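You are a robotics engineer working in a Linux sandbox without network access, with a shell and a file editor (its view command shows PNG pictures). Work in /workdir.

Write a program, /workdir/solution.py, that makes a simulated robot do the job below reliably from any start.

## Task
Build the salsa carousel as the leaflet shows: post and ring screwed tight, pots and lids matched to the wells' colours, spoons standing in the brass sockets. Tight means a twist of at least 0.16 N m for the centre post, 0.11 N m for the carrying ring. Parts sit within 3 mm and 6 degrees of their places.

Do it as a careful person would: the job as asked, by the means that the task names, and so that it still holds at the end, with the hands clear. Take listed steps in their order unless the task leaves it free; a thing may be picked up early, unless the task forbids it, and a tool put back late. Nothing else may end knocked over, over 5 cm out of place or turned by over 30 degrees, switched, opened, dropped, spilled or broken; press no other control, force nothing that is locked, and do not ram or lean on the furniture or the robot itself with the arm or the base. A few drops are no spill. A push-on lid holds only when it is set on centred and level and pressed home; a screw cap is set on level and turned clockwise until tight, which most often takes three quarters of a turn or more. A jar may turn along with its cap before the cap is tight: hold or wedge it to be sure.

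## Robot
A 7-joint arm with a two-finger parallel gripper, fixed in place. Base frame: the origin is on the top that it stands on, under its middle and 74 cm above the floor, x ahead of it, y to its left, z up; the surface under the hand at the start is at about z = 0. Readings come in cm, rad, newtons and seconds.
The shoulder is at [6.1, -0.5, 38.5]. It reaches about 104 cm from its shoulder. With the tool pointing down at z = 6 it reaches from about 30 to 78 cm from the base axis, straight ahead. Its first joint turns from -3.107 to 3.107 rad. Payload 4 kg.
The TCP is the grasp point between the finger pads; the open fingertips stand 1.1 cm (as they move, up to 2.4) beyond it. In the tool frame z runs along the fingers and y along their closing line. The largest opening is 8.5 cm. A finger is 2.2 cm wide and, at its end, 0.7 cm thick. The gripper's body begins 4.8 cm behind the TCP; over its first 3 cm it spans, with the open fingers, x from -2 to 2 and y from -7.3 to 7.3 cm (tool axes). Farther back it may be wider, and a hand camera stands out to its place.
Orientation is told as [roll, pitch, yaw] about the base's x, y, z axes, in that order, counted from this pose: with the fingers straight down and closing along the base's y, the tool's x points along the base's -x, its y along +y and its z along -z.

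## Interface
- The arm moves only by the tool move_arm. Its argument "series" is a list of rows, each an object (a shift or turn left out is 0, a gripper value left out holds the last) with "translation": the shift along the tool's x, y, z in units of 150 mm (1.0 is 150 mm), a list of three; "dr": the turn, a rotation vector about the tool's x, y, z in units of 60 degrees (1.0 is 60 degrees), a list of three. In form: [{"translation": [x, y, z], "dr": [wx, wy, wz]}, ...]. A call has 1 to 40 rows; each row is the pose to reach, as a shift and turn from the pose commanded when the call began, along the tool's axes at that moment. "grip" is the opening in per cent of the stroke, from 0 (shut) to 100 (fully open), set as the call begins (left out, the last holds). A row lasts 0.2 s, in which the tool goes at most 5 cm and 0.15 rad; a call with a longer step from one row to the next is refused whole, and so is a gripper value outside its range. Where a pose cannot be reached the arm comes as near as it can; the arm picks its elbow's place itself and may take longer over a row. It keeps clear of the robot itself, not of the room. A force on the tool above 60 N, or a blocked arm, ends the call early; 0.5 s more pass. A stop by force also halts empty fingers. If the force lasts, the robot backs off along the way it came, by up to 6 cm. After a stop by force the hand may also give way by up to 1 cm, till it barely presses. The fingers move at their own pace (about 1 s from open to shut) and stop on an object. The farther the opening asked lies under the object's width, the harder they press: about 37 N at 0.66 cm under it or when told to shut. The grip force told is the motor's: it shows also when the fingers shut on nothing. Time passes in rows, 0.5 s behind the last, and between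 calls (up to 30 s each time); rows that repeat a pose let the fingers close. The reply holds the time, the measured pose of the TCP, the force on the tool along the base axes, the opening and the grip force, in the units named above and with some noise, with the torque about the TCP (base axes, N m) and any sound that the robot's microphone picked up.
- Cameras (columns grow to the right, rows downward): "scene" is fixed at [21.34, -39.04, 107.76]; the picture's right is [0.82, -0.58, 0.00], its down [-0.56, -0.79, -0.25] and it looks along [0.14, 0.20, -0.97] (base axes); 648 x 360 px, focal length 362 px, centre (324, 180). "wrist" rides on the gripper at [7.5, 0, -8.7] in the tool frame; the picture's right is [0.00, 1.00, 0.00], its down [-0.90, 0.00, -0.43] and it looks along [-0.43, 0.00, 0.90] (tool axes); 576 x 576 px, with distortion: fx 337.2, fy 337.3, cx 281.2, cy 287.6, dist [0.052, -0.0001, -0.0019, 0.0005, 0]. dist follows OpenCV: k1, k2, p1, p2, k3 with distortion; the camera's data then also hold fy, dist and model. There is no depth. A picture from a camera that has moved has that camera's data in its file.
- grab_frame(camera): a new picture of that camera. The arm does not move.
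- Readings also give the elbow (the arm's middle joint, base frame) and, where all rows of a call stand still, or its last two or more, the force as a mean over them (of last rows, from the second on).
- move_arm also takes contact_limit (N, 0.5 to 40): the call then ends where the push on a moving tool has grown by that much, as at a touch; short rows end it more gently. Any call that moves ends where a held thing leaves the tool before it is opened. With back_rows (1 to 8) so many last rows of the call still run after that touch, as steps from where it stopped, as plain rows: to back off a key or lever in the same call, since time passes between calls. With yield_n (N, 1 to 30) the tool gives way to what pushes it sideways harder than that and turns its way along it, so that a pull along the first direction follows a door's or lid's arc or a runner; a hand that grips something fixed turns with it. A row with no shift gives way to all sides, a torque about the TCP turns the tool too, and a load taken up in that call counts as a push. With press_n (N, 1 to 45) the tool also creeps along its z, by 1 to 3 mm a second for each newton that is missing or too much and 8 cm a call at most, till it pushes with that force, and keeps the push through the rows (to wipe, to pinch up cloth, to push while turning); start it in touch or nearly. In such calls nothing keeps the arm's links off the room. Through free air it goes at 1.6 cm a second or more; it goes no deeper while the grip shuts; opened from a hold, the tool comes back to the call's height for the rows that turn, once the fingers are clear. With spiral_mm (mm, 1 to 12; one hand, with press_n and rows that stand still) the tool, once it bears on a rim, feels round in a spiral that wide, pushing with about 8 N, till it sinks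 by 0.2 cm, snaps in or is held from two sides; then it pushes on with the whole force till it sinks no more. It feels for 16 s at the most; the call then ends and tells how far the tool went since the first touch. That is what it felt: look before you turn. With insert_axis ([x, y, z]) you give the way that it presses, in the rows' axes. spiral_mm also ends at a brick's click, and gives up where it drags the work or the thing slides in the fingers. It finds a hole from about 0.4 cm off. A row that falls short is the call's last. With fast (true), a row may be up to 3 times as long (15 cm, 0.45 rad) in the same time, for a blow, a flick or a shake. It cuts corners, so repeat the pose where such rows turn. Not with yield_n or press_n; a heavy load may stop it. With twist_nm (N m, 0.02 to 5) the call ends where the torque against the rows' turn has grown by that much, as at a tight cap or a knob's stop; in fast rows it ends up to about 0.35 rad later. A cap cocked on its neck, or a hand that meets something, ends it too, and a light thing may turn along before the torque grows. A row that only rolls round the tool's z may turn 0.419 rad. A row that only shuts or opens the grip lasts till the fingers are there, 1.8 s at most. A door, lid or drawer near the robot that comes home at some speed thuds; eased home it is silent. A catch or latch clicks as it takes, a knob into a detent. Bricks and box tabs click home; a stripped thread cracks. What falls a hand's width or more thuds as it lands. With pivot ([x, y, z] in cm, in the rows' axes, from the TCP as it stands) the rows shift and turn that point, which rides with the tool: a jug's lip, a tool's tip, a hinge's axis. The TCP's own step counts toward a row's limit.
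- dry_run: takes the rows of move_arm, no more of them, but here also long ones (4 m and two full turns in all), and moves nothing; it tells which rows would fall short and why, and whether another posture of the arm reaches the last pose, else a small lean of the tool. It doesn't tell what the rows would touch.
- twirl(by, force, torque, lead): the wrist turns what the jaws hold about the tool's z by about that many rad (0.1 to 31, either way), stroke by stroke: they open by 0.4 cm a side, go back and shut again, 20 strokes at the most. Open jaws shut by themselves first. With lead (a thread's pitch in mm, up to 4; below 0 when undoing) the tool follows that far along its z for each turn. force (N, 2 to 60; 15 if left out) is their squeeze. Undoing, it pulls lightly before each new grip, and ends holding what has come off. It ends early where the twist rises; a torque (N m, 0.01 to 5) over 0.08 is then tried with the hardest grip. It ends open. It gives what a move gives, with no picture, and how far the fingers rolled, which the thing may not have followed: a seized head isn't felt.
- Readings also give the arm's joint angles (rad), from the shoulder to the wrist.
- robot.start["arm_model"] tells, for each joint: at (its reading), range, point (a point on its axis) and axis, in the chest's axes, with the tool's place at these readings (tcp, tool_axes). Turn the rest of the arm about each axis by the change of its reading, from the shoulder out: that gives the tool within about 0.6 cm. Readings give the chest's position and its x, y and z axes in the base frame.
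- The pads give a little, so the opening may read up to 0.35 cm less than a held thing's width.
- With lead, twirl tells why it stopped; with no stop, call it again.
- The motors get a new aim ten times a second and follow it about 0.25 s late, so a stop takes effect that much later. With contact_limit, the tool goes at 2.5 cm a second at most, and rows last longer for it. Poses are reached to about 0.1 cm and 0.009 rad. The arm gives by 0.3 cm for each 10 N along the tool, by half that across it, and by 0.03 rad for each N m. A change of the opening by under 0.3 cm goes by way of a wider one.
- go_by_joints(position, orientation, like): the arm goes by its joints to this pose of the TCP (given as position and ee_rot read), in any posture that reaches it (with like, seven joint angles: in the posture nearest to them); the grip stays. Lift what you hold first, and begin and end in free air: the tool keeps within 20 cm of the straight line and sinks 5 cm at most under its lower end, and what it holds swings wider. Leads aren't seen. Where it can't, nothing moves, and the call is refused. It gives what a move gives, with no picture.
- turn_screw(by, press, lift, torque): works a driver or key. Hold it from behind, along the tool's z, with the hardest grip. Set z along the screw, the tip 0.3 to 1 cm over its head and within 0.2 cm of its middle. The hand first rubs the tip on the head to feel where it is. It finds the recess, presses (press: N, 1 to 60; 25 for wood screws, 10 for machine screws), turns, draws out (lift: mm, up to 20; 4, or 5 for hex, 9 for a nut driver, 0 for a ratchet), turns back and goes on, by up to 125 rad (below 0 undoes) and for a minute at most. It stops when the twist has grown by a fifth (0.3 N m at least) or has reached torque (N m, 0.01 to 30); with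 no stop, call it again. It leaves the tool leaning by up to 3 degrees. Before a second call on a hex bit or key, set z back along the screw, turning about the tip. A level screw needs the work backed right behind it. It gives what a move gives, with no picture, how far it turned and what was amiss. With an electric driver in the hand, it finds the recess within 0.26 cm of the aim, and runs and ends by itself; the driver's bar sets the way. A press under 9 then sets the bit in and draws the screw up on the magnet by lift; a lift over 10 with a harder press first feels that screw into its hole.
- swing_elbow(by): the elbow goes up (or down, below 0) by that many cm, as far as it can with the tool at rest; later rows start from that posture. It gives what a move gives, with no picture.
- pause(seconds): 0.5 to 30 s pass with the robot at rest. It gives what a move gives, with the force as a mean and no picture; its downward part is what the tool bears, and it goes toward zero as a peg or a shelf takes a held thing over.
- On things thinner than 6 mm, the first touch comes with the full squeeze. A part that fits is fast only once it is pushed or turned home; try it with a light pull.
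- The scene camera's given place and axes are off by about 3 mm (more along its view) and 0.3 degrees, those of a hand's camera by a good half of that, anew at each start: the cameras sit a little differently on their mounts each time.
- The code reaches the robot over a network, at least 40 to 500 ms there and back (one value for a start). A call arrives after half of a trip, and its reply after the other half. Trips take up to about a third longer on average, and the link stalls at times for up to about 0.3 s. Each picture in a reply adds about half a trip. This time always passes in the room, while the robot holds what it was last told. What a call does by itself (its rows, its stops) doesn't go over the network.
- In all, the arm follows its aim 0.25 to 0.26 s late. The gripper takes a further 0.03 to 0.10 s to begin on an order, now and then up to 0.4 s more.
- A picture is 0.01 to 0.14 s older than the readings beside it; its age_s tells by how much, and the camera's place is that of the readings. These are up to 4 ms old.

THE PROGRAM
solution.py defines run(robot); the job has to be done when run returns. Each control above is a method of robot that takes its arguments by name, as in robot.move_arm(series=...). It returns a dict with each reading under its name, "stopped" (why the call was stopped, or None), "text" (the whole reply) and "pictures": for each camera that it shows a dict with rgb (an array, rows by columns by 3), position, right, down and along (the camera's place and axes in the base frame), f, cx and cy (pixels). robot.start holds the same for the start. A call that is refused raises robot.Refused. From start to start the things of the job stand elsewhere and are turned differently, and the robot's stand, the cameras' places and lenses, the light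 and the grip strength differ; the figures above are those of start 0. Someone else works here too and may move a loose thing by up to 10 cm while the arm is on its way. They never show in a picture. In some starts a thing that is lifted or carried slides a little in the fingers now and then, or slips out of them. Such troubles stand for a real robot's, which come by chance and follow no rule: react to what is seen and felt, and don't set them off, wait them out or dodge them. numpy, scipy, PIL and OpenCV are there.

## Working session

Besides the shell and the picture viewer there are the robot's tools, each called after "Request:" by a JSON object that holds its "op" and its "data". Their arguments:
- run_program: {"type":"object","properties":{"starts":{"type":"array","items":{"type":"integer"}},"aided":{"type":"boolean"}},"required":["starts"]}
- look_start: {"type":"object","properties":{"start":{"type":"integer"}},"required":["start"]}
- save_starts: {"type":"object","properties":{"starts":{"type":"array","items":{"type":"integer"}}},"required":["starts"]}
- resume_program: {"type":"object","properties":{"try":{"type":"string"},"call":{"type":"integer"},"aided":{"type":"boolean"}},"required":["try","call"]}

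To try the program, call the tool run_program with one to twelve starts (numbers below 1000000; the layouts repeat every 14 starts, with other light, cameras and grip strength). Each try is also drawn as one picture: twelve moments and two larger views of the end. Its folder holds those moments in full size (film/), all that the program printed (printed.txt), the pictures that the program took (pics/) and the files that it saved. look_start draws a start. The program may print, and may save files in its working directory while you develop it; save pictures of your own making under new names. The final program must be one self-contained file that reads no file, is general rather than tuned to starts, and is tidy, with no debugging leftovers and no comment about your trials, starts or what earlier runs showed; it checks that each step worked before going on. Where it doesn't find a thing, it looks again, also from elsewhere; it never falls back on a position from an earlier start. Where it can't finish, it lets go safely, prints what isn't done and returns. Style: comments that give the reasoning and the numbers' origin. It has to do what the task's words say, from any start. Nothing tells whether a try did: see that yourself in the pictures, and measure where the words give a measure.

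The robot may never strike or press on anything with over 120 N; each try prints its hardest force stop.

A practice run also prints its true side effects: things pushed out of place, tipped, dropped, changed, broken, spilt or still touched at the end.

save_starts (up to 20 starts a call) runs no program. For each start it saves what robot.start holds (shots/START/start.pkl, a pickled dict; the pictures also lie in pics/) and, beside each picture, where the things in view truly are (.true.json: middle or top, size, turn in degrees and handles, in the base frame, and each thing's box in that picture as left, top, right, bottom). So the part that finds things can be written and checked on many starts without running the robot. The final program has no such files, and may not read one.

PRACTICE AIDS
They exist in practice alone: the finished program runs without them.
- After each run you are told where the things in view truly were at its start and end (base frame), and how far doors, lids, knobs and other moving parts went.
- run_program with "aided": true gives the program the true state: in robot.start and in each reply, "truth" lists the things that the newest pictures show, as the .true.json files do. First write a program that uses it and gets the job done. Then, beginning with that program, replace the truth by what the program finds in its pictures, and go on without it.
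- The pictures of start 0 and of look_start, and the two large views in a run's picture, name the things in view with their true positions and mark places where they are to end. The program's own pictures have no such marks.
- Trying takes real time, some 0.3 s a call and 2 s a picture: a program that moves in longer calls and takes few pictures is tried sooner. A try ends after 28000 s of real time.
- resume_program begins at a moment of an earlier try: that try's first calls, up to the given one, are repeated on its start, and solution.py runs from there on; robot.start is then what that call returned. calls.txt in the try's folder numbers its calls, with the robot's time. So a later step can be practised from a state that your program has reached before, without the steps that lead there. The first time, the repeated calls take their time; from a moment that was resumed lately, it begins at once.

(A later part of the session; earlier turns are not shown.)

```bash
cd /workdir; ls; wc -l src/*; cat dev/mk.sh; cat src/j_world.py
```

```text
__pycache__
dev
pics
runs
shots
solution.py
src
start0
   111 src/a_base.py
   133 src/b_shape.py
    43 src/c_hand.py
    64 src/d_view.py
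   154 src/e_fit.py
   183 src/f_parts.py
   171 src/g_detect.py
   255 src/h_arm.py
   280 src/j_world.py
   287 src/k_handling.py
   252 src/m_job.py
    71 src/z_dev.py
  2004 total
#!/bin/bash
# dev build: core + harness (+ optional experiment file); "final" builds the core alone
cd /workdir/src
if [ "$1" = final ]; then cat [a-y]_*.py > ../solution.py; else cat [a-z]_*.py $1 > ../solution.py; fi
python -m py_compile ../solution.py && wc -l ../solution.py


# ---------------------------------------------------------------- keeping track of the things

def grid(centre, span, step):
    """Places on the table round centre, as far as the arm can work there."""
    ticks = np.arange(-span, span + 0.1, step)
    places = np.stack(np.meshgrid(centre[0] + ticks, centre[1] + ticks, [0.0]), -1).reshape(-1, 3)
    out = np.linalg.norm(places - BASE_AXIS, axis=1)
    return places[(out > 18) & (out < 85) & (np.linalg.norm(places - flat(centre), axis=1) < span)]


class World:
    """Where everything is, as last seen, and how to move the hand among it."""

    def __init__(self, robot):
        self.arm = Arm(robot)
        scene = camera_of(robot.start['pictures']['scene'])
        self.ahead = bearing(scene.p - scene.R[:, 2] * scene.p[2] / scene.R[2, 2])  # where the scene camera aims
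        self.tint = (0, 0)  # the table's, in this light
        self.bench = None   # an outline within which there surely is table
        self.leaflet, self.foot, self.block = make_leaflet(), make_foot(), make_block()
        self.bearing, self.turntable, self.post, self.ring = make_bearing(), make_turntable(), make_post(), make_ring()
        self.pots = [make_pot(colour) for colour in COLOURS]
        self.lids = [make_lid(colour) for colour in COLOURS]
        self.spoons = [make_spoon(k + 1) for k in range(3)]
        self.small = [*self.pots, *self.lids, self.bearing, self.ring, self.post]
        # From large to small: what is found rules out its own patch of the table for the rest.
        self.laid_out = [self.foot, self.turntable, self.block, *self.small]
        self.kit = self.laid_out + self.spoons

    # Moving

    def room(self, *without):
        parts = [part for part in [self.leaflet] + self.kit if part.pose and part not in (*without, self.arm.load)]
        return Room(np.vstack([PLATE.skin()] + [part.pose(part.skin) for part in parts]))

    def hand(self, width=None):
        return hand_skin(round(min(self.arm.width if width is None else width, STROKE), 1))

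    def overhang(self, point):
        """How far the point is outside the bench; below 0, how far inside."""
        return -cv2.pointPolygonTest(self.bench, (float(point[0]), float(point[1])), True)

    def raised(self, room, path):
        """The path, raised where it comes near something. A held part is kept low, so that it can't fall far."""
        hand, load, heights = self.hand(), self.arm.load, []
        gone = lengths([Pose(flat(pose.p), pose.R) for pose in path], 1, 1 / 8)
        for pose, way in zip(path, gone):
            gap = 1.0 if min(way, gone[-1] - way) < 4 else 2.0  # the arm is slow and exact near the ends
            points = pose(hand)
            # A held part may slide 3 cm. An empty hand passes over the 12 cm spoons, wherever they have been put.
            rise = room.rise(pose(load.offset(load.skin[::3])), gap) + 3 if load else 12.5 - points[:, 2].min()
            heights.append(pose.p[2] + max(rise, room.rise(points, gap) + 1.5, 0))
        # Up 2 cm early and down 2 cm late, on ramps.
        heights = np.max(heights - np.maximum(np.abs(np.subtract.outer(gone, gone)) - 2, 0), 1)
        return [Pose(flat(pose.p) + z * UP, pose.R) for pose, z in zip(path, heights)]

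    def route(self, goal):
        """The way to goal; with a load, the one that keeps it lowest and over the table."""
        room, arc = self.room(), self.arm.arc(goal)
        if not self.arm.load:
            return self.raised(room, arc)
        side, options = np.cross(UP, unit(flat(goal.p - arc[0].p))), []
        for bulge, late in [(0, 1)] + list(itertools.product((6, -6, 12, -12, 18, -18), (1, 2))):
            swerve = bulge * np.sin(PI * np.linspace(0, 1, len(arc)) ** late)
            path = self.raised(room, [pose + out * side for pose, out in zip(arc, swerve)])
            heights = [pose.p[2] for pose in path]
            strain = max(0, *(-ease(pose) for pose in path[2:-2:2]))
            risk = max(0, *(self.overhang(pose.p) - 3 for pose in path))
            options.append((-max(heights) - np.mean(heights) - 0.15 * abs(bulge) - 30 * strain - 2 * risk, path))
        return best(options)[1]

    def go(self, goal):
        """Takes the hand to goal: straight up, over or round what is in the way, and straight down."""
        arm = self.arm
        if np.linalg.norm(flat(goal.p - arm.aim.p)) > 0.4 or arm.aim.angle(goal) > 0.08:
            if not arm.load:
                arm.untangle()
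            path = self.route(goal)
            arm.rise_to(path[0].p[2])
            if not arm.load:
                arm.raise_elbow()
            arm.follow(path)
        if arm.aim.distance(goal) > 0.3 or arm.aim.angle(goal) > 0.02:
            arm.follow([goal])

    def viewpoint(self, point, height, twist):
        """A pose from which the camera sees point, with the wrist as near that twist as may be."""
        room, options = self.room(), []
        # What lies behind the mast is seen from beside it.
        point = BASE_AXIS + rot_z(min(LAST_BEARING - 0.1 - bearing(point), 0)) @ (point - BASE_AXIS)
        height += self.arm.load.offset.p[2] if self.arm.load else 0
        for turn, pitch, higher in itertools.product(np.arange(0.8, 5.5, 0.2), (0, 0.2, 0.4), (0, 6, 12)):
            # The camera looks 0.44 rad toward the fingers; the point is put a little to their free side.
            axes = hand_axes(bearing(point) + turn, pitch)
            sight = axes @ np.array([-np.sin(0.3), 0, np.cos(0.3)])
            eye = point + sight * (height + higher + 8.7 - point[2]) / sight[2]
            pose = Pose(eye - axes @ self.arm.camera.p, axes)
            if ease(pose) > 0.5 and room.rise(pose(self.hand())) < -1.5:
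                options.append((-abs(turn - twist) - pitch - 0.2 * higher, pose))
        return best(options)[1] if options else self.lookout(bearing(point))

    def lookout(self, angle):
        """From here, leaning by 0.35 rad, the camera looks nearly straight down and sees the arm's whole reach."""
        return Pose(BASE_AXIS + 42 * level(angle) + 34 * UP, hand_axes(angle + PI, 0.35))

    # Seeing

    def look(self, pose=None):
        if pose:
            self.go(pose)
        view = self.arm.look()
        view.paints = paint_map(view, self.tint)
        return view

    def look_round(self, point, height=24):
        twists = (1.0, 2.4, 3.9, 5.3) if self.arm.joints[6] < 0 else (5.3, 3.9, 2.4, 1.0)
        return [self.look(self.viewpoint(point, height, twist)) for twist in twists]

    def others(self, part):
        return [(other.bodies, other.pose) for other in self.kit if other.pose and other is not part]

    def fit_resting(self, views, part, pose):
        """Fits a part that may have slid or turned a little on what it rests on."""
        turn = min(0.8 / part.size, 0.3) if part.alike != ROUND or pose.tilt > 0.1 else 0
        return fit(views, part.bodies, pose, (0.6, 0.6, 0, 0, 0, turn), Pose(pose(part.middle)), self.others(part))

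    def fit_level(self, views, part, pose, free):
        """Fits a part as resting at pose, unless its free fit is clearly better. Views tell height and tilt poorly.

        Seen from all round, a part that does sit high or tilted fits some 0.2 worse. Brass mirrors false edges.
        """
        resting = self.fit_resting(views, part, pose)
        return resting if resting.support > free.support - (0.25 if part in (self.bearing, self.ring) else 0.1) else free

    def mounted(self):
        return self.turntable.base is self.foot

    def shift_to(self, part, pose):
        """Notes a new pose. The foot is out of sight under the mounted turntable, so it goes by that."""
        if part is self.turntable and self.mounted():
            self.foot.put(upright(*pose.p[:2]))
        part.put(pose, part.base)

    def confirm(self, part, views):
        """Measures a part anew, or what it is seated on. What isn't where it was counts as lost."""
        if part.rides_on(self.foot) or part is self.foot:
            measured = [self.turntable if self.mounted() else self.foot]
        else:
            measured = [part.base or part]
        for thing in measured + [part] * (part in self.spoons and part.base is not None):
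            found = self.fit_resting(views, thing, thing.pose)
            if found.count < 12:
                continue
            # A spoon's hollow may face any way, and the turntable spins freely.
            if thing in self.spoons and not thing.fallen or thing is self.turntable and found.support < 0.75:
                found = fit_any_turn(views, thing, thing.pose, self.others(thing))
            if found.support < 0.45:
                (self.foot if thing is self.turntable and self.mounted() else thing).lose()
                raise Trouble('the %s is not where it was' % thing.name)
            self.shift_to(thing, found.pose)

    # Finding

    def free_places(self, part):
        """A grid of the places where the part could stand: not in another, nor behind the leaflet."""
        places = grid(BASE_AXIS, 85, 0.25 if part.radius < 2.2 else 0.5 if part.radius < 12 else 0.7)
        for other in [self.leaflet] + self.laid_out:
            if other.pose:
                local = other.pose.inv()(places)[:, :2]
                if other in (self.leaflet, self.block):
                    inside = np.all((local > other.skin.min(0)[:2] - 0.5) & (local < other.skin.max(0)[:2] + 0.5), 1)
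                else:
                    inside = np.linalg.norm(local, axis=1) < other.radius
                places = places[~inside]
        return places

    def find(self, part, views):
        """Searches the views, by its colours, for a part that stands on the table."""
        options = []
        for score, pose in candidates(views, part, self.free_places(part)):
            found = Fit(pose, 1, 0)
            for _ in range(0 if part is self.leaflet else 2):  # colours may place it farther off than one fit reaches
                found = self.fit_resting(views, part, found.pose)
            if found.support > 0.5 and score > (0.85 if part is self.leaflet else 0.5):
                options.append((score * found.support, found.pose))
        if options:
            part.put(best(options)[1])
        return bool(options)

    def calibrate(self, views, parts):
        for part, pose in zip(parts, calibrate(views, [(part.bodies, part.pose) for part in parts])):
            part.put(pose)

    def mark_bench(self, parts):
        """The leaflet stands square to the table, which runs on from the parts to past the robot's 7 cm foot."""
        points = np.vstack([part.pose(part.skin) for part in parts])
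        inward = self.leaflet.pose.R[:, 1]
        front = points - np.outer(points @ inward + 7, inward)
        self.bench = cv2.convexHull(np.float32(np.vstack([points, front])[:, :2]))

    def survey(self):
        """Finds the kit, sweeping outward from where the scene camera aims, and calibrates the wrist camera on it."""
        self.arm.rise_to(36)  # over the leaflet, the tallest thing here
        self.arm.grip(STROKE)
        first = [self.ahead + turn for turn in (-0.3, 0.1, 0.5, 0.9)]
        first = first if bearing(self.arm.aim.p) < self.ahead + 0.3 else first[::-1]
        further = [self.ahead + turn for turn in (1.3, 1.7, -0.7, -1.1, -1.5, -1.9)]
        views, close = [self.look(self.lookout(angle)) for angle in first], []
        self.tint = table_tint(views)
        for view in views:
            view.paints = paint_map(view, self.tint)
        for angle in [angle for angle in further if abs(angle) < LAST_BEARING] + first:
            if all([part.pose or self.find(part, views) for part in (self.leaflet, self.foot)]):
                if not close:
                    # Seen from all round and from near and far, the foot tells how the camera really sits.
                    close = [self.look(self.viewpoint(self.foot.pose.p + 2 * UP, height, twist))
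                             for height, twist in ((26, 0.9), (15, PI), (22, 5.3))]
                    self.calibrate(views + close, [self.foot])
                if all([part.pose or self.find(part, views + close) for part in self.laid_out]):
                    break
            views.append(self.look(self.lookout(angle)))
        if not close:
            raise Trouble('the leaflet or the foot is not to be seen')
        found = [part for part in self.laid_out if part.pose]
        self.calibrate(views + close, found)
        self.mark_bench(found)
        for spoon, hole in zip(self.spoons, HOLES):
            spoon.base, spoon.offset = self.block, upright(*hole[:2], 0.6, PI / 2)

    def search(self, part, views, centre, span, guesses, floor):
        """How well the views show the part, standing or lying, anywhere round centre; and its pose there."""
        room, known, places = self.room(), self.others(part), grid(centre, span, 0.35 if span < 20 else 0.5)
        picks = rummage(views, part, known, lambda axes: room.resting(part, places, axes) + floor * UP)
        fits = [fit_freely(views, part, pose, known) for pose in picks + guesses]
        fits = [found for found in fits if found.count > 30 and overlap(part, found.pose, known) < 0.25]
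        if not fits:
            return 0.0, None

        def worth(found):
            # With shade and glare, a part need not show its colour all over.
            return found.support * min(coat_share(views, part, found.pose, known) / 0.4, 1)

        found = max(fits, key=worth)
        if part.alike != ROUND:
            found = fit_freely(views, part, fit_any_turn(views, part, found.pose, known).pose, known)
        score, pose, axis = worth(found), found.pose, found.pose.R[:, 2]
        middle = pose(part.middle)
        rests = [upright(*middle[:2], floor)] + [guess for guess in guesses if guess.tilt < 0.001]
        rests = [upright(*middle[:2], rest.p[2], pose.yaw) for rest in rests
                 if pose.tilt < 0.25 and np.linalg.norm(rest(part.middle) - middle) < 0.6]
        if part in self.spoons and abs(axis[2]) < 0.07 and middle[2] < 0.9:  # its handle lies flat on the table
            rests = [Pose(flat(pose.p) + 0.5 * UP, rot(np.cross(axis, unit(flat(axis)))) @ pose.R)]
        return score, self.fit_level(views, part, rests[0], found).pose if rests else pose

    def leads(self, part, last, guesses, floor):
        """Where to look closely for a part: where it was last, then at what wider and wider views suggest."""
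        if last:
            yield last
            yield self.search(part, self.look_round(flat(last.p), 38), last.p, 30, guesses, floor)[1]
        angles = np.linspace(self.ahead - 1.1, min(self.ahead + 1.3, LAST_BEARING), 8)
        views = [self.look(self.lookout(angle)) for angle in angles]
        yield self.search(part, views, BASE_AXIS, 85, guesses, floor)[1]

    def locate(self, part, guesses):
        """Finds a part that has been moved or has fallen. The foot is found by the turntable once that covers it."""
        sought = self.turntable if part is self.foot and self.mounted() else part
        floor = sought.offset.p[2] if sought is not part else 0.0
        options = [(0.6, None)]  # wood grain and other things' edges can bear out about that much of any shape
        for lead in filter(None, self.leads(sought, part.last, guesses, floor)):
            options.append(self.search(sought, self.look_round(flat(lead.p)), lead.p, 14, guesses + [lead], floor))
            if options[-1][0] > 0.68:
                break
        pose = best(options)[1]
        if not pose:
            raise Missing('the %s is not to be seen' % part.name)
        if part is self.block and part.last and pose.angle(part.last) > PI / 2:
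            pose = pose * spin(PI)  # its ends look alike, but its holes aren't all still full
        self.shift_to(sought, pose)
```

```bash
cd /workdir; cat src/k_handling.py
```

```text
# ---------------------------------------------------------------- taking things and setting them down

PADS = Pose((0, 0, 1.2))  # the middle of the shut fingers' pads, in the tool's axes
LEAN = 1.15               # the most that the hand may lean; the wrist is then still 13 cm over the TCP
PITCHES = np.linspace(-0.8, 0.8, 11)


class Seat(collections.namedtuple('Seat', 'base offset')):
    @property
    def pose(self):
        return self.base.pose * self.offset

    def spun(self):
        return [Seat(self.base, self.offset * spin(k * 2 * PI / ROUND)) for k in range(ROUND)]


class Handling(World):

    def merit(self, room, tool, width):
        """How good a pose of the hand is: room round the fingers first, then ease for the arm. Below 0 it is bad."""
        gap, slack = room.gap(tool(self.hand(width))), ease(tool)
        if tool.tilt < PI - FAR_LEAN:  # it arrives upright, and takes up its lean on the spot
            lean = swing(tool.R[:, 2])
            slack = min(slack, *(ease(Pose(tool.p + 9 * UP, rot(-k / 4 * lean) @ tool.R)) + 0.5 for k in range(5)))
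        return min(gap, 1.5) + 3 * min(gap, 0) + 0.1 * min(slack, 4) + 5 * min(slack, 0)

    def best_seat(self, room, part, seats, grip):
        def worth(seat):
            tool = seat.pose * grip
            # With the camera on the outer side, the seat stays in view below the part.
            outward = flat(tool.p - self.foot.pose.p) @ tool.R[:, 0] / 6 if seat.base.rides_on(self.foot) else 0
            # A screw is set on with the wrist wound back.
            return (self.merit(room, tool, part.girth + 1.0) + 0.4 * outward
                    - 0.03 * abs(wrist_angles(tool)[1] - (5.3 if part.torque else PI)))

        return best((worth(seat), seat) for seat in seats)

    def top_grips(self, part, seats):
        """The grips from above, in the part's axes, each with how well it suits the taking and one of the seats."""
        room = self.room(part)
        for grip in part.grips:
            tools = [part.pose * turn * grip for turn in part.spins()]
            take, tool = best((self.merit(room, tool, part.girth + 1.8) - 0.02 * abs(wrist_angles(tool)[1] - PI), tool)
                              for tool in tools)
            if take > -1.5:
                give = self.best_seat(room, part, seats, grip)[0]
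                worth = min(take, give) + 0.3 * (take + give) - (PI - grip.tilt) - 0.8 * part.end_on(grip.inv())
                yield worth, part.pose.inv() * tool, part.girth

    def righting(self, part, grip, girth):
        """The lean of the hand that sets the part upright, or from its head on its side; None if there is none."""
        slant = np.arctan2(-grip.R[2, 0], -grip.R[2, 2])  # the part's tilt under an upright hand
        for lean in np.clip(-slant, -LEAN, LEAN) * np.linspace(1, 0.5, 16):
            tool = Pose(R=hand_axes(0, lean))
            stood = tool * grip.inv()
            if tool(self.hand(girth))[:, 2].min() > stood(part.skin)[:, 2].min() + 0.3 * abs(lean):
                return tool if stood.tilt < part.steady or part.pose.tilt > 2.7 and stood.tilt < 1.75 else None
        return None

    def side_grips(self, part, pose, room):
        """The grips from all round that the hand can come straight down to, each with its use and its width.

        One that is square across the part and leans toward its top can right it. Others, of no use, only move it.
        """
        own, skin, axis = Room(pose(part.skin)), pose(part.skin), pose.R[:, 2]
        for (rank, height), turn, pitch in itertools.product(enumerate(part.waists), range(16), PITCHES):
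            waist = Pose(pose(height * UP), hand_axes(heading(axis) + turn * PI / 8, pitch))
            x, y, z = waist.inv()(skin).T
            across = y[(np.abs(x) < 1.1) & (z < 1.2)]
            girth, skew = np.ptp(across), abs(axis @ waist.R[:, 1])
            # The fingertips go 1.2 cm past the waist, as far as what lies below lets them.
            tool = waist * Pose((0, across.min() + girth / 2, 1.2 - fingertip(girth)))
            tips = self.hand(girth)[self.hand(girth)[:, 2] > fingertip(girth) - 0.1]
            tool += max(room.rise(tool(tips), 0.25) + 0.15, 0) * UP
            fits = girth < STROKE - 1.4 and own.rise(tool(self.hand(girth + 1.4)), 0.25) < 0
            if fits and tool(tips)[:, 2].min() < waist.p[2] - 0.1:
                grip = pose.inv() * tool
                lean = skew < 0.1 and self.righting(part, grip, girth)
                use = 6 - 3 * min((lean * grip.inv()).tilt, 0.8) + lean.tilt - PI if lean else -3 * skew
                in_view = grip.R[2, 0] < 0  # the camera is on the side of the part's foot
                yield use + in_view - 0.5 * rank - 0.5 * abs(pitch), grip, girth

    def judged(self, room, pose, grips):
        """Those of the side grips that the hand has room for, each with its worth."""
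        for use, grip, girth in grips:
            merit = self.merit(room, pose * grip, girth + 1.2)
            if merit > -1.5:
                yield use + merit + 10 * min(merit - 0.4, 0), grip, girth

    def stays(self, part):
        """Measures the part in a new picture; tells whether it is about as it was thought to be."""
        before = part.pose
        self.confirm(part, [self.look()])
        return part.pose.distance(before) < 0.8 and part.pose.angle(before) < 0.4

    def approach(self, part, grip, back):
        """Brings the open fingers round the part, coming in against back; tells whether the grip still suits it."""
        arm = self.arm
        self.go(part.pose * grip + 7 * back)
        if not self.stays(part):
            return False
        arm.line(part.pose * grip + 3.5 * back)
        arm.line(part.pose * grip, contact_limit=4)
        if arm.pose.distance(part.pose * grip) > 0.5:
            part.lose()
            raise Trouble('the fingers met something')
        # Things get moved while the arm is on its way, so the last word is a picture from between the fingers.
        if not self.stays(part):
            arm.shift(7 * back)
            return False
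        arm.settle(part.pose * grip)
        return True

    def take(self, part, seats=()):
        """Grips a part from above, so that it can go into one of the seats; or else in any way, to put it down."""
        arm = self.arm
        for _ in range(3):
            room = self.room(part)
            grips = list(self.top_grips(part, seats) if seats
                         else self.judged(room, part.pose, part.handles or self.side_grips(part, part.pose, room)))
            if not grips:
                part.lose()
                raise Trouble('there is no room for the hand')
            _, grip, girth = best(grips)
            arm.grip(girth + (1.8 if seats else 1.2))
            if self.approach(part, grip, -part.pose.R @ grip.R[:, 2] if seats else UP):
                break
        else:
            raise Trouble('it keeps changing its place')
        arm.grip(0)
        if not (girth - 0.35 if seats else 0.3) < arm.width < girth + 0.35:
            part.lose()
            raise Trouble('the fingers did not close on it as they should')
        # The pads centre and align the part across themselves; along them the hand's small miss stays in the grip.
        miss = arm.pose.inv() * part.pose * grip
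        part.base, part.offset = arm, Pose(miss.p * (1, 0, 1), rot(rotvec(miss.R) * (0, 1, 0))) * grip.inv()
        arm.load, arm.load_width = part, arm.width

    def lift(self, part):
        self.arm.shift((3.2 if part in self.spoons else 0.8) * UP, step=1.0)
        out = clear_of_plate(part.pose.p, part.radius) - part.pose.p
        if out.any() and not self.arm.shift(out, contact_limit=8):
            raise Trouble('it does not come out from under the plate')

    def measure_held(self, part, view, doubt=False):
        """Finds how the part sits in the fingers; tells whether it has slid along the pads or swung between them."""
        views, before = [view.from_hand()], part.offset
        if part.end_on(before):
            return False
        # A spoon that hangs by its bowl swings at a touch, and only the short edge at its tip shows that.
        stress, sway = (5, 0.1) if part in self.spoons and before.tilt > 2.5 else (1, 0.012)

        def worth(found):
            return found.support - 1 / np.sqrt(found.count + 1)  # few edges are easily matched by chance

        def unmoved():
            return fit(views, part.bodies, before, (0.08, 0.08, 0.08, 0, sway, 0), PADS, stress=stress)

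        def slid(x, z, pitch):
            start = PADS * Pose((x, 0, z), rot([0, pitch, 0])) * PADS.inv() * before
            return fit(views, part.bodies, start, (0.5, 0.12, 0.6, 0, 0.12, 0), PADS, stress=stress)

        # One view tells depth poorly, so a wide search has to be clearly better than the grip as it was made.
        found = unmoved()
        if found.support < 0.75 and part is self.turntable:  # the hub's facets twist it as the fingers shut
            before = max(found, fit_any_turn(views, part, before, ()), key=worth).pose
            found = unmoved()
        if found.support < 0.7 or doubt:
            wide = slid(0, 0, 0)
            if wide.support < 0.75:
                starts = itertools.product((0, -0.8, 0.8), (0, 1, 2, 3), (0, -0.22, 0.22, -0.44, 0.44))
                wide = max(itertools.starmap(slid, starts), key=worth)
            if worth(wide) > worth(found) + (0.03 if doubt else 0.1):
                found = wide
        part.offset = found.pose if found.support > 0.5 else before
        return part.offset.distance(before) > 0.35 or part.offset.angle(before) > 0.05

    def set_in(self, part, seats):
        """Carries the held part over the handiest of the seats, lines it up by sight, and lowers it in."""
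        arm, doubt = self.arm, False
        seat = self.best_seat(self.room(), part, seats, part.offset.inv())[1]

        def tool(height):
            return seat.pose * part.offset.inv() + (part.travel + height) * UP

        for _ in range(5):
            view = self.look(tool(part.depth + 3))
            slid = self.measure_held(part, view, doubt)
            if slid and part.torque:
                raise Trouble('it has slid in the fingers')  # it has to turn about the hand's own axis
            if part is not self.turntable:  # that one hides the foot
                self.confirm(seat.base, [view])
            if slid and (arm.aim.distance(tool(part.depth + 3)) > 0.8 or arm.aim.angle(tool(0)) > 0.1):
                seat = self.best_seat(self.room(), part, seats, part.offset.inv())[1]
                continue
            if arm.line(tool(part.depth + 0.5), contact_limit=5) and self.lower(part, tool(0)):
                return seat
            arm.shift((tool(part.depth + 3).p[2] - arm.aim.p[2]) * UP, step=1.0)
            if doubt:
                break
            doubt = True
        raise Trouble('it does not go into its seat')

    def lower(self, part, home):
        """Lowers till touch, and feels for the opening if that is on a rim; tells whether the hand got to home."""
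        arm, above = self.arm, home + (part.depth + 0.5) * UP
        # Rubbing round would spin the turntable along under a spoon, and would swing what is held from the side.
        # Those tap instead. A socket takes a spoon from 1.2 mm off, so six taps 2 mm out leave no gap.
        taps = part in self.spoons or home.tilt < PI - FAR_LEAN
        for attempt in range(7 if taps else 4):
            if not attempt:
                arm.settle(above)
            elif taps:
                arm.rise_to(above.p[2])
                arm.settle(above + 0.2 * level(attempt * PI / 3))
            else:
                arm.rows([arm.aim] * 2, press_n=8, spiral_mm=3, insert_axis=(-UP @ arm.aim.R).tolist())
                arm.aim = arm.pose
            if arm.shift((home.p[2] - 0.7 - arm.aim.p[2]) * UP, step=0.5, contact_limit=5, touching=True):
                return False
            high = arm.pose.p[2] - home.p[2]
            if high < min(part.depth / 2, 0.45) or high > part.depth + 0.4:
                break
        return -0.5 < high < part.depth / 2

    def back_off(self):
        self.arm.grip(self.arm.width + 1.0)
        self.arm.line(backed(self.arm.aim, 6))

    def let_go(self, part, pose, base=None):
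        self.arm.load = None
        part.put(pose, base)
        self.back_off()

    def clear_spots(self, room, part):
        """A choice of the places on the table that are least crowded, and off where the turntable is to be."""
        places = np.array([place for place in grid(BASE_AXIS, 66, 1.0) if self.overhang(place) < -2])
        footprint = np.vstack([circle(r, 0, 36) for r in np.linspace(0.5, part.size, 8)])
        crowd = np.sum(room.tops[1.5][room.cells(places[:, None] + footprint)] > 0, 1)
        if self.foot.pose and part is not self.turntable:
            crowd += np.linalg.norm(places - self.foot.pose.p, axis=1) < self.turntable.radius + part.size + 2
            crowd += (places - self.foot.pose.p) @ self.leaflet.pose.R[:, 0] < -8  # the plate and mast are there
        return thinned(places[crowd == crowd.min()], 60)

    def spoon_holes(self):
        """The empty sockets and holes of the block."""
        seats = [Seat(self.turntable, upright(*socket[:2], 1.4)) for socket in SOCKETS]
        seats += [Seat(self.block, upright(*hole[:2], 0.6)) for hole in HOLES]
        taken = [spoon.pose for spoon in self.spoons if spoon.pose and spoon is not self.arm.load]
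        return [seat for seat in seats if seat.base.pose and all(seat.pose.distance(pose) > 1.5 for pose in taken)]

    def stances(self, room, part, attitude):
        """Where the hand can set the part down at this attitude, each with a worth that takes in the next grip."""
        rest = attitude * part.offset
        drop = -flat(rest(part.middle)) - rest(part.skin)[:, 2].min() * UP
        grips = [(0, part.grips[0], part.girth + 0.6)]
        if rest.tilt > part.steady + 0.05:
            grips = sorted(self.side_grips(part, rest + drop, Room(np.zeros((1, 3)))), key=lambda grip: -grip[0])[:6]
        for spot, turn in itertools.product(self.clear_spots(room, part), range(16)):
            tool = upright(*spot, turn * PI / 8) * (attitude + drop)
            now = min(self.merit(room, pose, self.arm.width + 1.0) for pose in (tool + 0.5 * UP, backed(tool, 6)))
            later = [worth for worth, _, _ in self.judged(room, tool * part.offset, grips if now > 0 else ())]
            yield 3 * now + max(later, default=-20) - max(grips[0][0], 0) - 0.03 * tool.distance(self.arm.aim), tool

    def put_down(self, part):
        """Sets the held part down: upright if the hand can lean that far, else so that a next grip can right it."""
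        arm = self.arm
        self.measure_held(part, self.look())
        room, grip = self.room(), part.offset.inv()
        righted = self.righting(part, grip, arm.width)
        if righted and part in self.spoons:  # it would hardly stand by itself
            seats, righted = [seat for hole in self.spoon_holes() for seat in hole.spun()], None
            try:
                if self.best_seat(room, part, seats, grip)[0] > 0:
                    seat = self.set_in(part, seats)
                    return self.let_go(part, seat.pose, seat.base)
            except Trouble:  # if it is still in the hand, it goes on the table after all, for a fresh grip
                if not arm.load:
                    raise
        options = list(self.stances(room, part, Pose(R=arm.aim.R)))
        options += [(worth + 8, tool) for worth, tool in (self.stances(room, part, righted) if righted else ())]
        self.go(best(options)[1] + 3 * UP)
        arm.shift(-4.5 * UP, step=0.5, contact_limit=4, touching=True)
        self.let_go(part, part.pose)
        part.lose()  # it may have rolled or toppled
```

```bash
cd /workdir; cat src/a_base.py src/h_arm.py
```

```text
import collections
import copy
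import functools
import itertools
import math

import cv2
import numpy as np
from scipy.spatial.transform import Rotation
from scipy.stats import qmc

PI = np.pi
UP = np.array([0.0, 0.0, 1.0])
TOOL_DOWN = np.diag([-1.0, 1.0, -1.0])  # the tool's axes at roll = pitch = yaw = 0


# ---------------------------------------------------------------- poses

def rot(vector):
    x, y, z = vector
    angle = max(math.sqrt(x * x + y * y + z * z), 1e-12)
    skew = np.array([[0, -z, y], [z, 0, -x], [-y, x, 0]]) / angle
    return np.eye(3) + math.sin(angle) * skew + (1 - math.cos(angle)) * skew @ skew


def rotvec(matrix):
    return Rotation.from_matrix(matrix).as_rotvec()


def rot_z(angle):
    return rot([0.0, 0.0, angle])


def wrap(angle):
    return (angle + PI) % (2 * PI) - PI


def unit(vector):
    return vector / np.maximum(np.linalg.norm(vector, axis=-1, keepdims=True), 1e-12)


def heading(vector):
    return np.arctan2(vector[1], vector[0])


def level(angle):
    return np.array([np.cos(angle), np.sin(angle), 0.0])


def swing(way):
    """The shortest turn from straight down to that direction, as a rotation vector."""
    x, y, z = way
    return np.array([y, -x, 0]) * math.atan2(math.hypot(x, y), -z) / max(math.hypot(x, y), 1e-12)


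class Pose:
    """A place p and axes R. a * b chains poses, a(points) maps points, a + v shifts in the base frame."""

    def __init__(self, p=(0, 0, 0), R=np.eye(3)):
        self.p, self.R = np.array(p, float), np.array(R, float)

    def __mul__(self, other):
        return Pose(self(other.p), self.R @ other.R)

    def __add__(self, shift):
        return Pose(self.p + shift, self.R)

    def __call__(self, points):
        return np.asarray(points, float) @ self.R.T + self.p

    def inv(self):
        return Pose(-self.R.T @ self.p, self.R.T)

    def nudged(self, twist):
        """Shifted by twist[:3] along its own axes and turned by twist[3:] about them."""
        return self * Pose(twist[:3], rot(twist[3:]))

    def toward(self, other, share):
        return Pose(self.p + share * (other.p - self.p), self.R @ rot(share * rotvec(self.R.T @ other.R)))

    def distance(self, other):
        return np.linalg.norm(other.p - self.p)

    def angle(self, other):
        return np.arccos(np.clip((np.sum(self.R * other.R) - 1) / 2, -1, 1))

    @property
    def yaw(self):
        return heading(self.R[:, 0])

    @property
    def tilt(self):
        return np.arccos(np.clip(self.R[2, 2], -1, 1))


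def upright(x, y, z=0.0, yaw=0.0):
    return Pose((x, y, z), rot_z(yaw))


def spin(angle):
    return Pose(R=rot_z(angle))


def flat(point):
    return point * (1, 1, 0)


def best(options):
    """The option whose first item, its worth, is highest."""
    return max(options, key=lambda option: option[0])



# ---------------------------------------------------------------- the arm

# From the arm's model: its first axis, the shoulder, the links' lengths, and the wrist in the tool's axes.
BASE_AXIS, SHOULDER = np.array([6.0, 0.0, 0.0]), np.array([6.1, -0.5, 38.5])
UPPER_ARM, FOREARM, WRIST = 42.08, 31.44, np.array([0.0, 0.0, -30.95])
MAST = np.array([-5.4, 17.2, 0.0])  # a tube stands here on the robot's plate, too tall to pass over
LAST_BEARING = 1.7                  # up to here the arm stays in front of the mast
STROKE = 8.5
FAR_LEAN = 0.42  # up to this lean of the hand, the wrist's middle joint stays well within its range


class Trouble(Exception):
    """Something has not worked; the text says what."""


class Missing(Trouble):
    """A thing has been looked for in vain all over the table."""


def bearing(point):
    return heading(point - BASE_AXIS)


def backed(tool, distance):
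    return tool * Pose(-distance * UP)


def wrist_angles(pose):
    """The tool's lean and its twist, both counted from the bearing of the TCP. The last joint is at twist - pi."""
    axes = rot_z(-bearing(pose.p)) @ pose.R
    lean = swing(axes[:, 2])
    return lean, heading((rot(-lean) @ axes @ TOOL_DOWN)[:, 0]) % (2 * PI)


def mast_gap(pose):
    """The room between the mast (2.7 cm in radius) and the arm's links, the camera and the knuckles (5 cm each)."""
    links = np.linspace(BASE_AXIS, pose(WRIST), 12)
    points = np.vstack([links, pose([(6, 0, -10), (0, 2.5, -6), (0, -2.5, -6)])])
    return np.linalg.norm(flat(points - MAST), axis=1).min() - 7.7


def ease(pose):
    """How far from its limits the arm is at this pose, in cm or sixths of a rad; below 0 it should not go there.

    The elbow's range keeps the wrist 25.2 to 72.8 cm from the shoulder. The wrist's joints end at 3.05, 2.04 and
    3.05 rad and need some to spare, since the elbow's swivel adds to them.
    """
    reach = pose(WRIST) - SHOULDER
    span, twist = np.linalg.norm(reach), wrist_angles(pose)[1]
    spare = [twist - 0.5, 2 * PI - 0.5 - twist]
    if pose.tilt < PI - FAR_LEAN:
        # A hand that leans far can bend the wrist to its end, or flip it over: work out its joints, elbow up.
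        inner = np.arccos(np.clip((span ** 2 + FOREARM ** 2 - UPPER_ARM ** 2) / (2 * span * FOREARM), -1, 1))
        axes = (rot_z(heading(reach)) @ rot([0, np.arccos(reach[2] / span) + inner, 0])).T @ pose.R
        roll, bend, last = heading(axes[:, 2]), np.arccos(np.clip(axes[2, 2], -1, 1)), heading(axes[2])
        spare += [2.0 - abs(roll), bend - 0.3, 1.9 - bend, 2.6 - abs(last)]
    return min(span - 25.7, 72 - span, 6 * min(spare), mast_gap(pose))


def lengths(path, step, turn):
    """The way gone at each pose of a path, counted in steps of so many cm or turns of so many rad."""
    return np.cumsum([0] + [max(a.distance(b) / step, a.angle(b) / turn, 1e-6) for a, b in zip(path, path[1:])])


def legs(path, step):
    """Cuts a path into the rows of calls that start and end gently and turn by less than half a turn each."""
    gone = lengths(path, step, 0.14)
    calls = int(gone[-1] / 20) + 1
    t = np.linspace(0, 1, int(1.25 * gone[-1] / calls) + 2)[1:]
    for call in range(calls):
        places = np.interp((call + (t + t * t * (3 - 2 * t)) / 2) * gone[-1] / calls, gone, range(len(path)))
        before = np.minimum(places.astype(int), len(path) - 2)
        yield [path[k].toward(path[k + 1], place - k) for k, place in zip(before, places)]


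class Arm:
    """Keeps track of the commanded pose (aim), from which the rows count, and of the measured one (pose)."""

    def __init__(self, robot):
        self.robot = robot
        self.load, self.load_width = None, 0.0  # the part in the fingers
        self.mount, self.stuck = np.zeros(6), False
        self.read(robot.start)
        self.aim = self.pose
        self.camera = self.pose.inv() * camera_of(robot.start['pictures']['wrist'])

    def read(self, reply):
        self.reply, self.width, self.joints = reply, reply['gripper_width'], reply['joint angles']
        self.pose = Pose(reply['position'], Rotation.from_euler('xyz', reply['ee_rot']).as_matrix() @ TOOL_DOWN)

    def call(self, control, **arguments):
        try:
            self.read(getattr(self.robot, control)(**arguments))
        except self.robot.Refused as refusal:
            raise Trouble('the robot refused a move: %s' % refusal) from refusal

    def look(self):
        picture = self.robot.grab_frame(camera='wrist')['pictures']['wrist']
        self.pose = camera_of(picture) * self.camera.inv()
        return View(picture, self.pose, self.width, self.mount)

    def rows(self, poses, touching=False, **options):
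        """One call through the poses; tells whether it ran to its end."""
        start, steps = self.aim, [self.aim.inv() * pose for pose in poses]
        series = [{'translation': (step.p / 15).tolist(), 'dr': (rotvec(step.R) * 3 / PI).tolist()} for step in steps]
        self.call('move_arm', series=series, **options)
        self.aim, stop = poses[-1], self.reply['stopped'] or ''
        miss = self.pose.p - self.aim.p
        short = 'out of reach' in self.reply['text'] or np.linalg.norm(miss) > 0.8 or self.pose.angle(self.aim) > 0.1
        if "row's line" in stop:
            way = unit(self.aim.p - start.p)
            self.aim = self.aim + way * (miss @ way)
        elif stop or short:
            self.aim = self.pose
        elif 'press_n' in options:
            self.aim = self.aim + self.aim.R[:, 2] * (miss @ self.aim.R[:, 2])
        elif not touching:
            # In free air the arm scatters about its aim, so a part of each miss is the book-keeping's own error.
            self.aim = self.aim.toward(self.pose, 0.3)
        self.check_load()
        return not (stop or short)

    def check_load(self):
        if self.load and self.width < self.load_width - 0.25:
            self.call('pause', seconds=1.0)  # empty fingers take that long to meet
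            self.load_width = self.width
            if self.width < 0.15:
                self.load.lose()
                self.load = None
                raise Trouble('it slipped out of the fingers')

    def line(self, goal, step=3.0, **options):
        return all(self.rows(leg, **options) for leg in legs([self.aim, goal], step))

    def shift(self, way, **options):
        return self.line(self.aim + way, **options)

    def rise_to(self, height):
        if self.aim.p[2] < height - 0.1:
            self.shift((height - self.aim.p[2]) * UP)

    def settle(self, goal):
        """Goes to goal, and once more if the arm's scatter has left it over 0.6 mm off."""
        for _ in range(2):
            if self.pose.distance(goal) > 0.06 or self.pose.angle(goal) > 0.008:
                self.line(goal)

    def arc(self, goal):
        """A path from the aim to goal round the base, turning the wrist the way that avoids its last joint's end."""
        ends = []
        for pose in self.aim, goal:
            lean, twist = wrist_angles(pose)
            ends.append(np.r_[np.linalg.norm(flat(pose.p - BASE_AXIS)), bearing(pose.p), pose.p[2], twist, lean])
        ends[0][3] += 2 * PI * np.round((self.joints[6] + PI - ends[0][3]) / (2 * PI))
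        if min(self.aim.tilt, goal.tilt) < PI - FAR_LEAN - 0.03:  # then it is within its range at few twists
            ends[1:1] = [np.r_[end[:4], 0, 0, 0] for end in ends]
        steps = np.vstack([np.linspace(a, b, 50 // (len(ends) - 1)) for a, b in zip(ends, ends[1:])])
        path = [Pose(BASE_AXIS + r * level(angle) + z * UP, rot_z(angle) @ rot(lean) @ hand_axes(twist))
                for r, angle, z, twist, *lean in steps]
        return [pose + max(-mast_gap(pose), 0) * unit(flat(pose.p - MAST)) for pose in path]

    def follow(self, path):
        for leg in legs([self.aim] + path, 3.5 if self.load else 4.2):
            if not self.rows(leg) and (self.pose.distance(leg[-1]) > 1.5 or self.pose.angle(leg[-1]) > 0.2):
                self.stuck = True
                raise Trouble('the arm did not get through')

    def raise_elbow(self):
        """The elbow drifts sideways as the hand turns, and that uses up the wrist's range."""
        axis = unit(self.pose(WRIST) - SHOULDER)
        out = np.cross(axis, np.cross(self.reply['elbow'] - SHOULDER, axis))
        sag = np.linalg.norm(out) * np.hypot(*axis[:2]) - out[2]
        if sag > 2.5:
            self.call('swing_elbow', by=float(sag))

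    def untangle(self):
        """Brings an arm that is stuck or has flipped its wrist back to the usual posture, high over everything."""
        if self.stuck or abs(self.joints[4]) > 2.2 or self.joints[5] < -0.3:
            self.rise_to(40)
            self.stuck, angle = False, float(np.clip(bearing(self.aim.p), -1.3, 1.3))
            self.call('go_by_joints', position=(BASE_AXIS + 45 * level(angle) + 40 * UP).tolist(),
                      orientation=[0, 0, wrap(angle + PI)], like=[angle, 0.5, 0, 1.5, 0, 1.1, 0])
            self.aim = self.pose

    def grip(self, width):
        self.rows([self.aim], touching=True, grip=float(np.clip(100 * width / STROKE, 0, 100)))

    def twist(self, readings):
        """The torque about the vertical, as a mean: single readings scatter by 0.025 N m."""
        torques = [self.reply['wrist_torque'][2]]
        while len(torques) < readings:
            self.call('pause', seconds=0.5)
            torques.append(self.reply['wrist_torque'][2])
        return np.mean(torques)


# ---------------------------------------------------------------- the room

PLATE = Box((-8.8, -12.8, 6), (12.5, 22.2, 9.7))  # the robot's mounting plate, which overhangs the table


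def clear_of_plate(place, radius):
    """The nearest place from which a thing of that radius can rise past the plate."""
    while True:
        out = flat(place - np.clip(place, PLATE.middle - PLATE.half, PLATE.middle + PLATE.half))
        if np.linalg.norm(out) > radius + 2:
            return place
        place = place + 0.2 * (unit(out) if out.any() else level(bearing(place)))


class Room:
    """The height of the things with these points, on a grid, widened by each of several gaps."""

    CELL, CORNER, SHAPE = 0.25, np.array([-40.0, -90.0]), (560, 720)
    GAPS = (0.25, 0.5, 0.75, 1.0, 1.5, 2.0)

    def __init__(self, points):
        top = np.zeros(self.SHAPE, np.float32)
        np.maximum.at(top, self.cells(points), points[:, 2])
        self.tops = {gap: cv2.dilate(top, self.disc(gap)) for gap in self.GAPS}
        self.narrowed = cv2.erode(self.tops[0.25], self.disc(0.5))

    def disc(self, radius):
        return cv2.getStructuringElement(cv2.MORPH_ELLIPSE, (2 * int(radius / self.CELL) + 1,) * 2)

    def cells(self, points):
        index = np.clip((points[..., :2] - self.CORNER) / self.CELL, 0, np.array(self.SHAPE) - 1).astype(int)
        return index[..., 0], index[..., 1]

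    def rise(self, points, gap=2.0):
        """How far the points have to rise to clear everything within gap of them."""
        return np.max(self.tops[gap][self.cells(points)] - points[..., 2], -1)

    def gap(self, points):
        """The sideways room round the points, which they also keep on their way down; below 0, how deep they hit."""
        cells = self.cells(points)
        for gap in reversed(self.GAPS):
            rise = np.max(self.tops[gap][cells] - points[:, 2])
            if rise < -0.1:
                return gap
        return min(-rise, 0)

    def resting(self, part, places, axes):
        """Where the part's middle is if it rests at the places: on the table, or on top of what stands there."""
        points = (part.skin - part.middle) @ axes.T
        points = np.vstack([points[points[:, 2].argmin()], thinned(points[points[:, 2] < 0.2], 40)])
        table, under = -points[0, 2], self.cells(places[:, None] + points)
        middles, lower = [(places + table * UP)[self.narrowed[self.cells(places)] == 0]], table
        for ground in self.narrowed, self.tops[0.25]:  # close beside a thing, or on its very rim
            heights = np.max(ground[under] - points[:, 2], 1)
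            middles.append((places + np.outer(heights, UP))[(heights > lower + 0.4) & (heights < table + 12)])
            lower = heights
        return np.vstack(middles)
```

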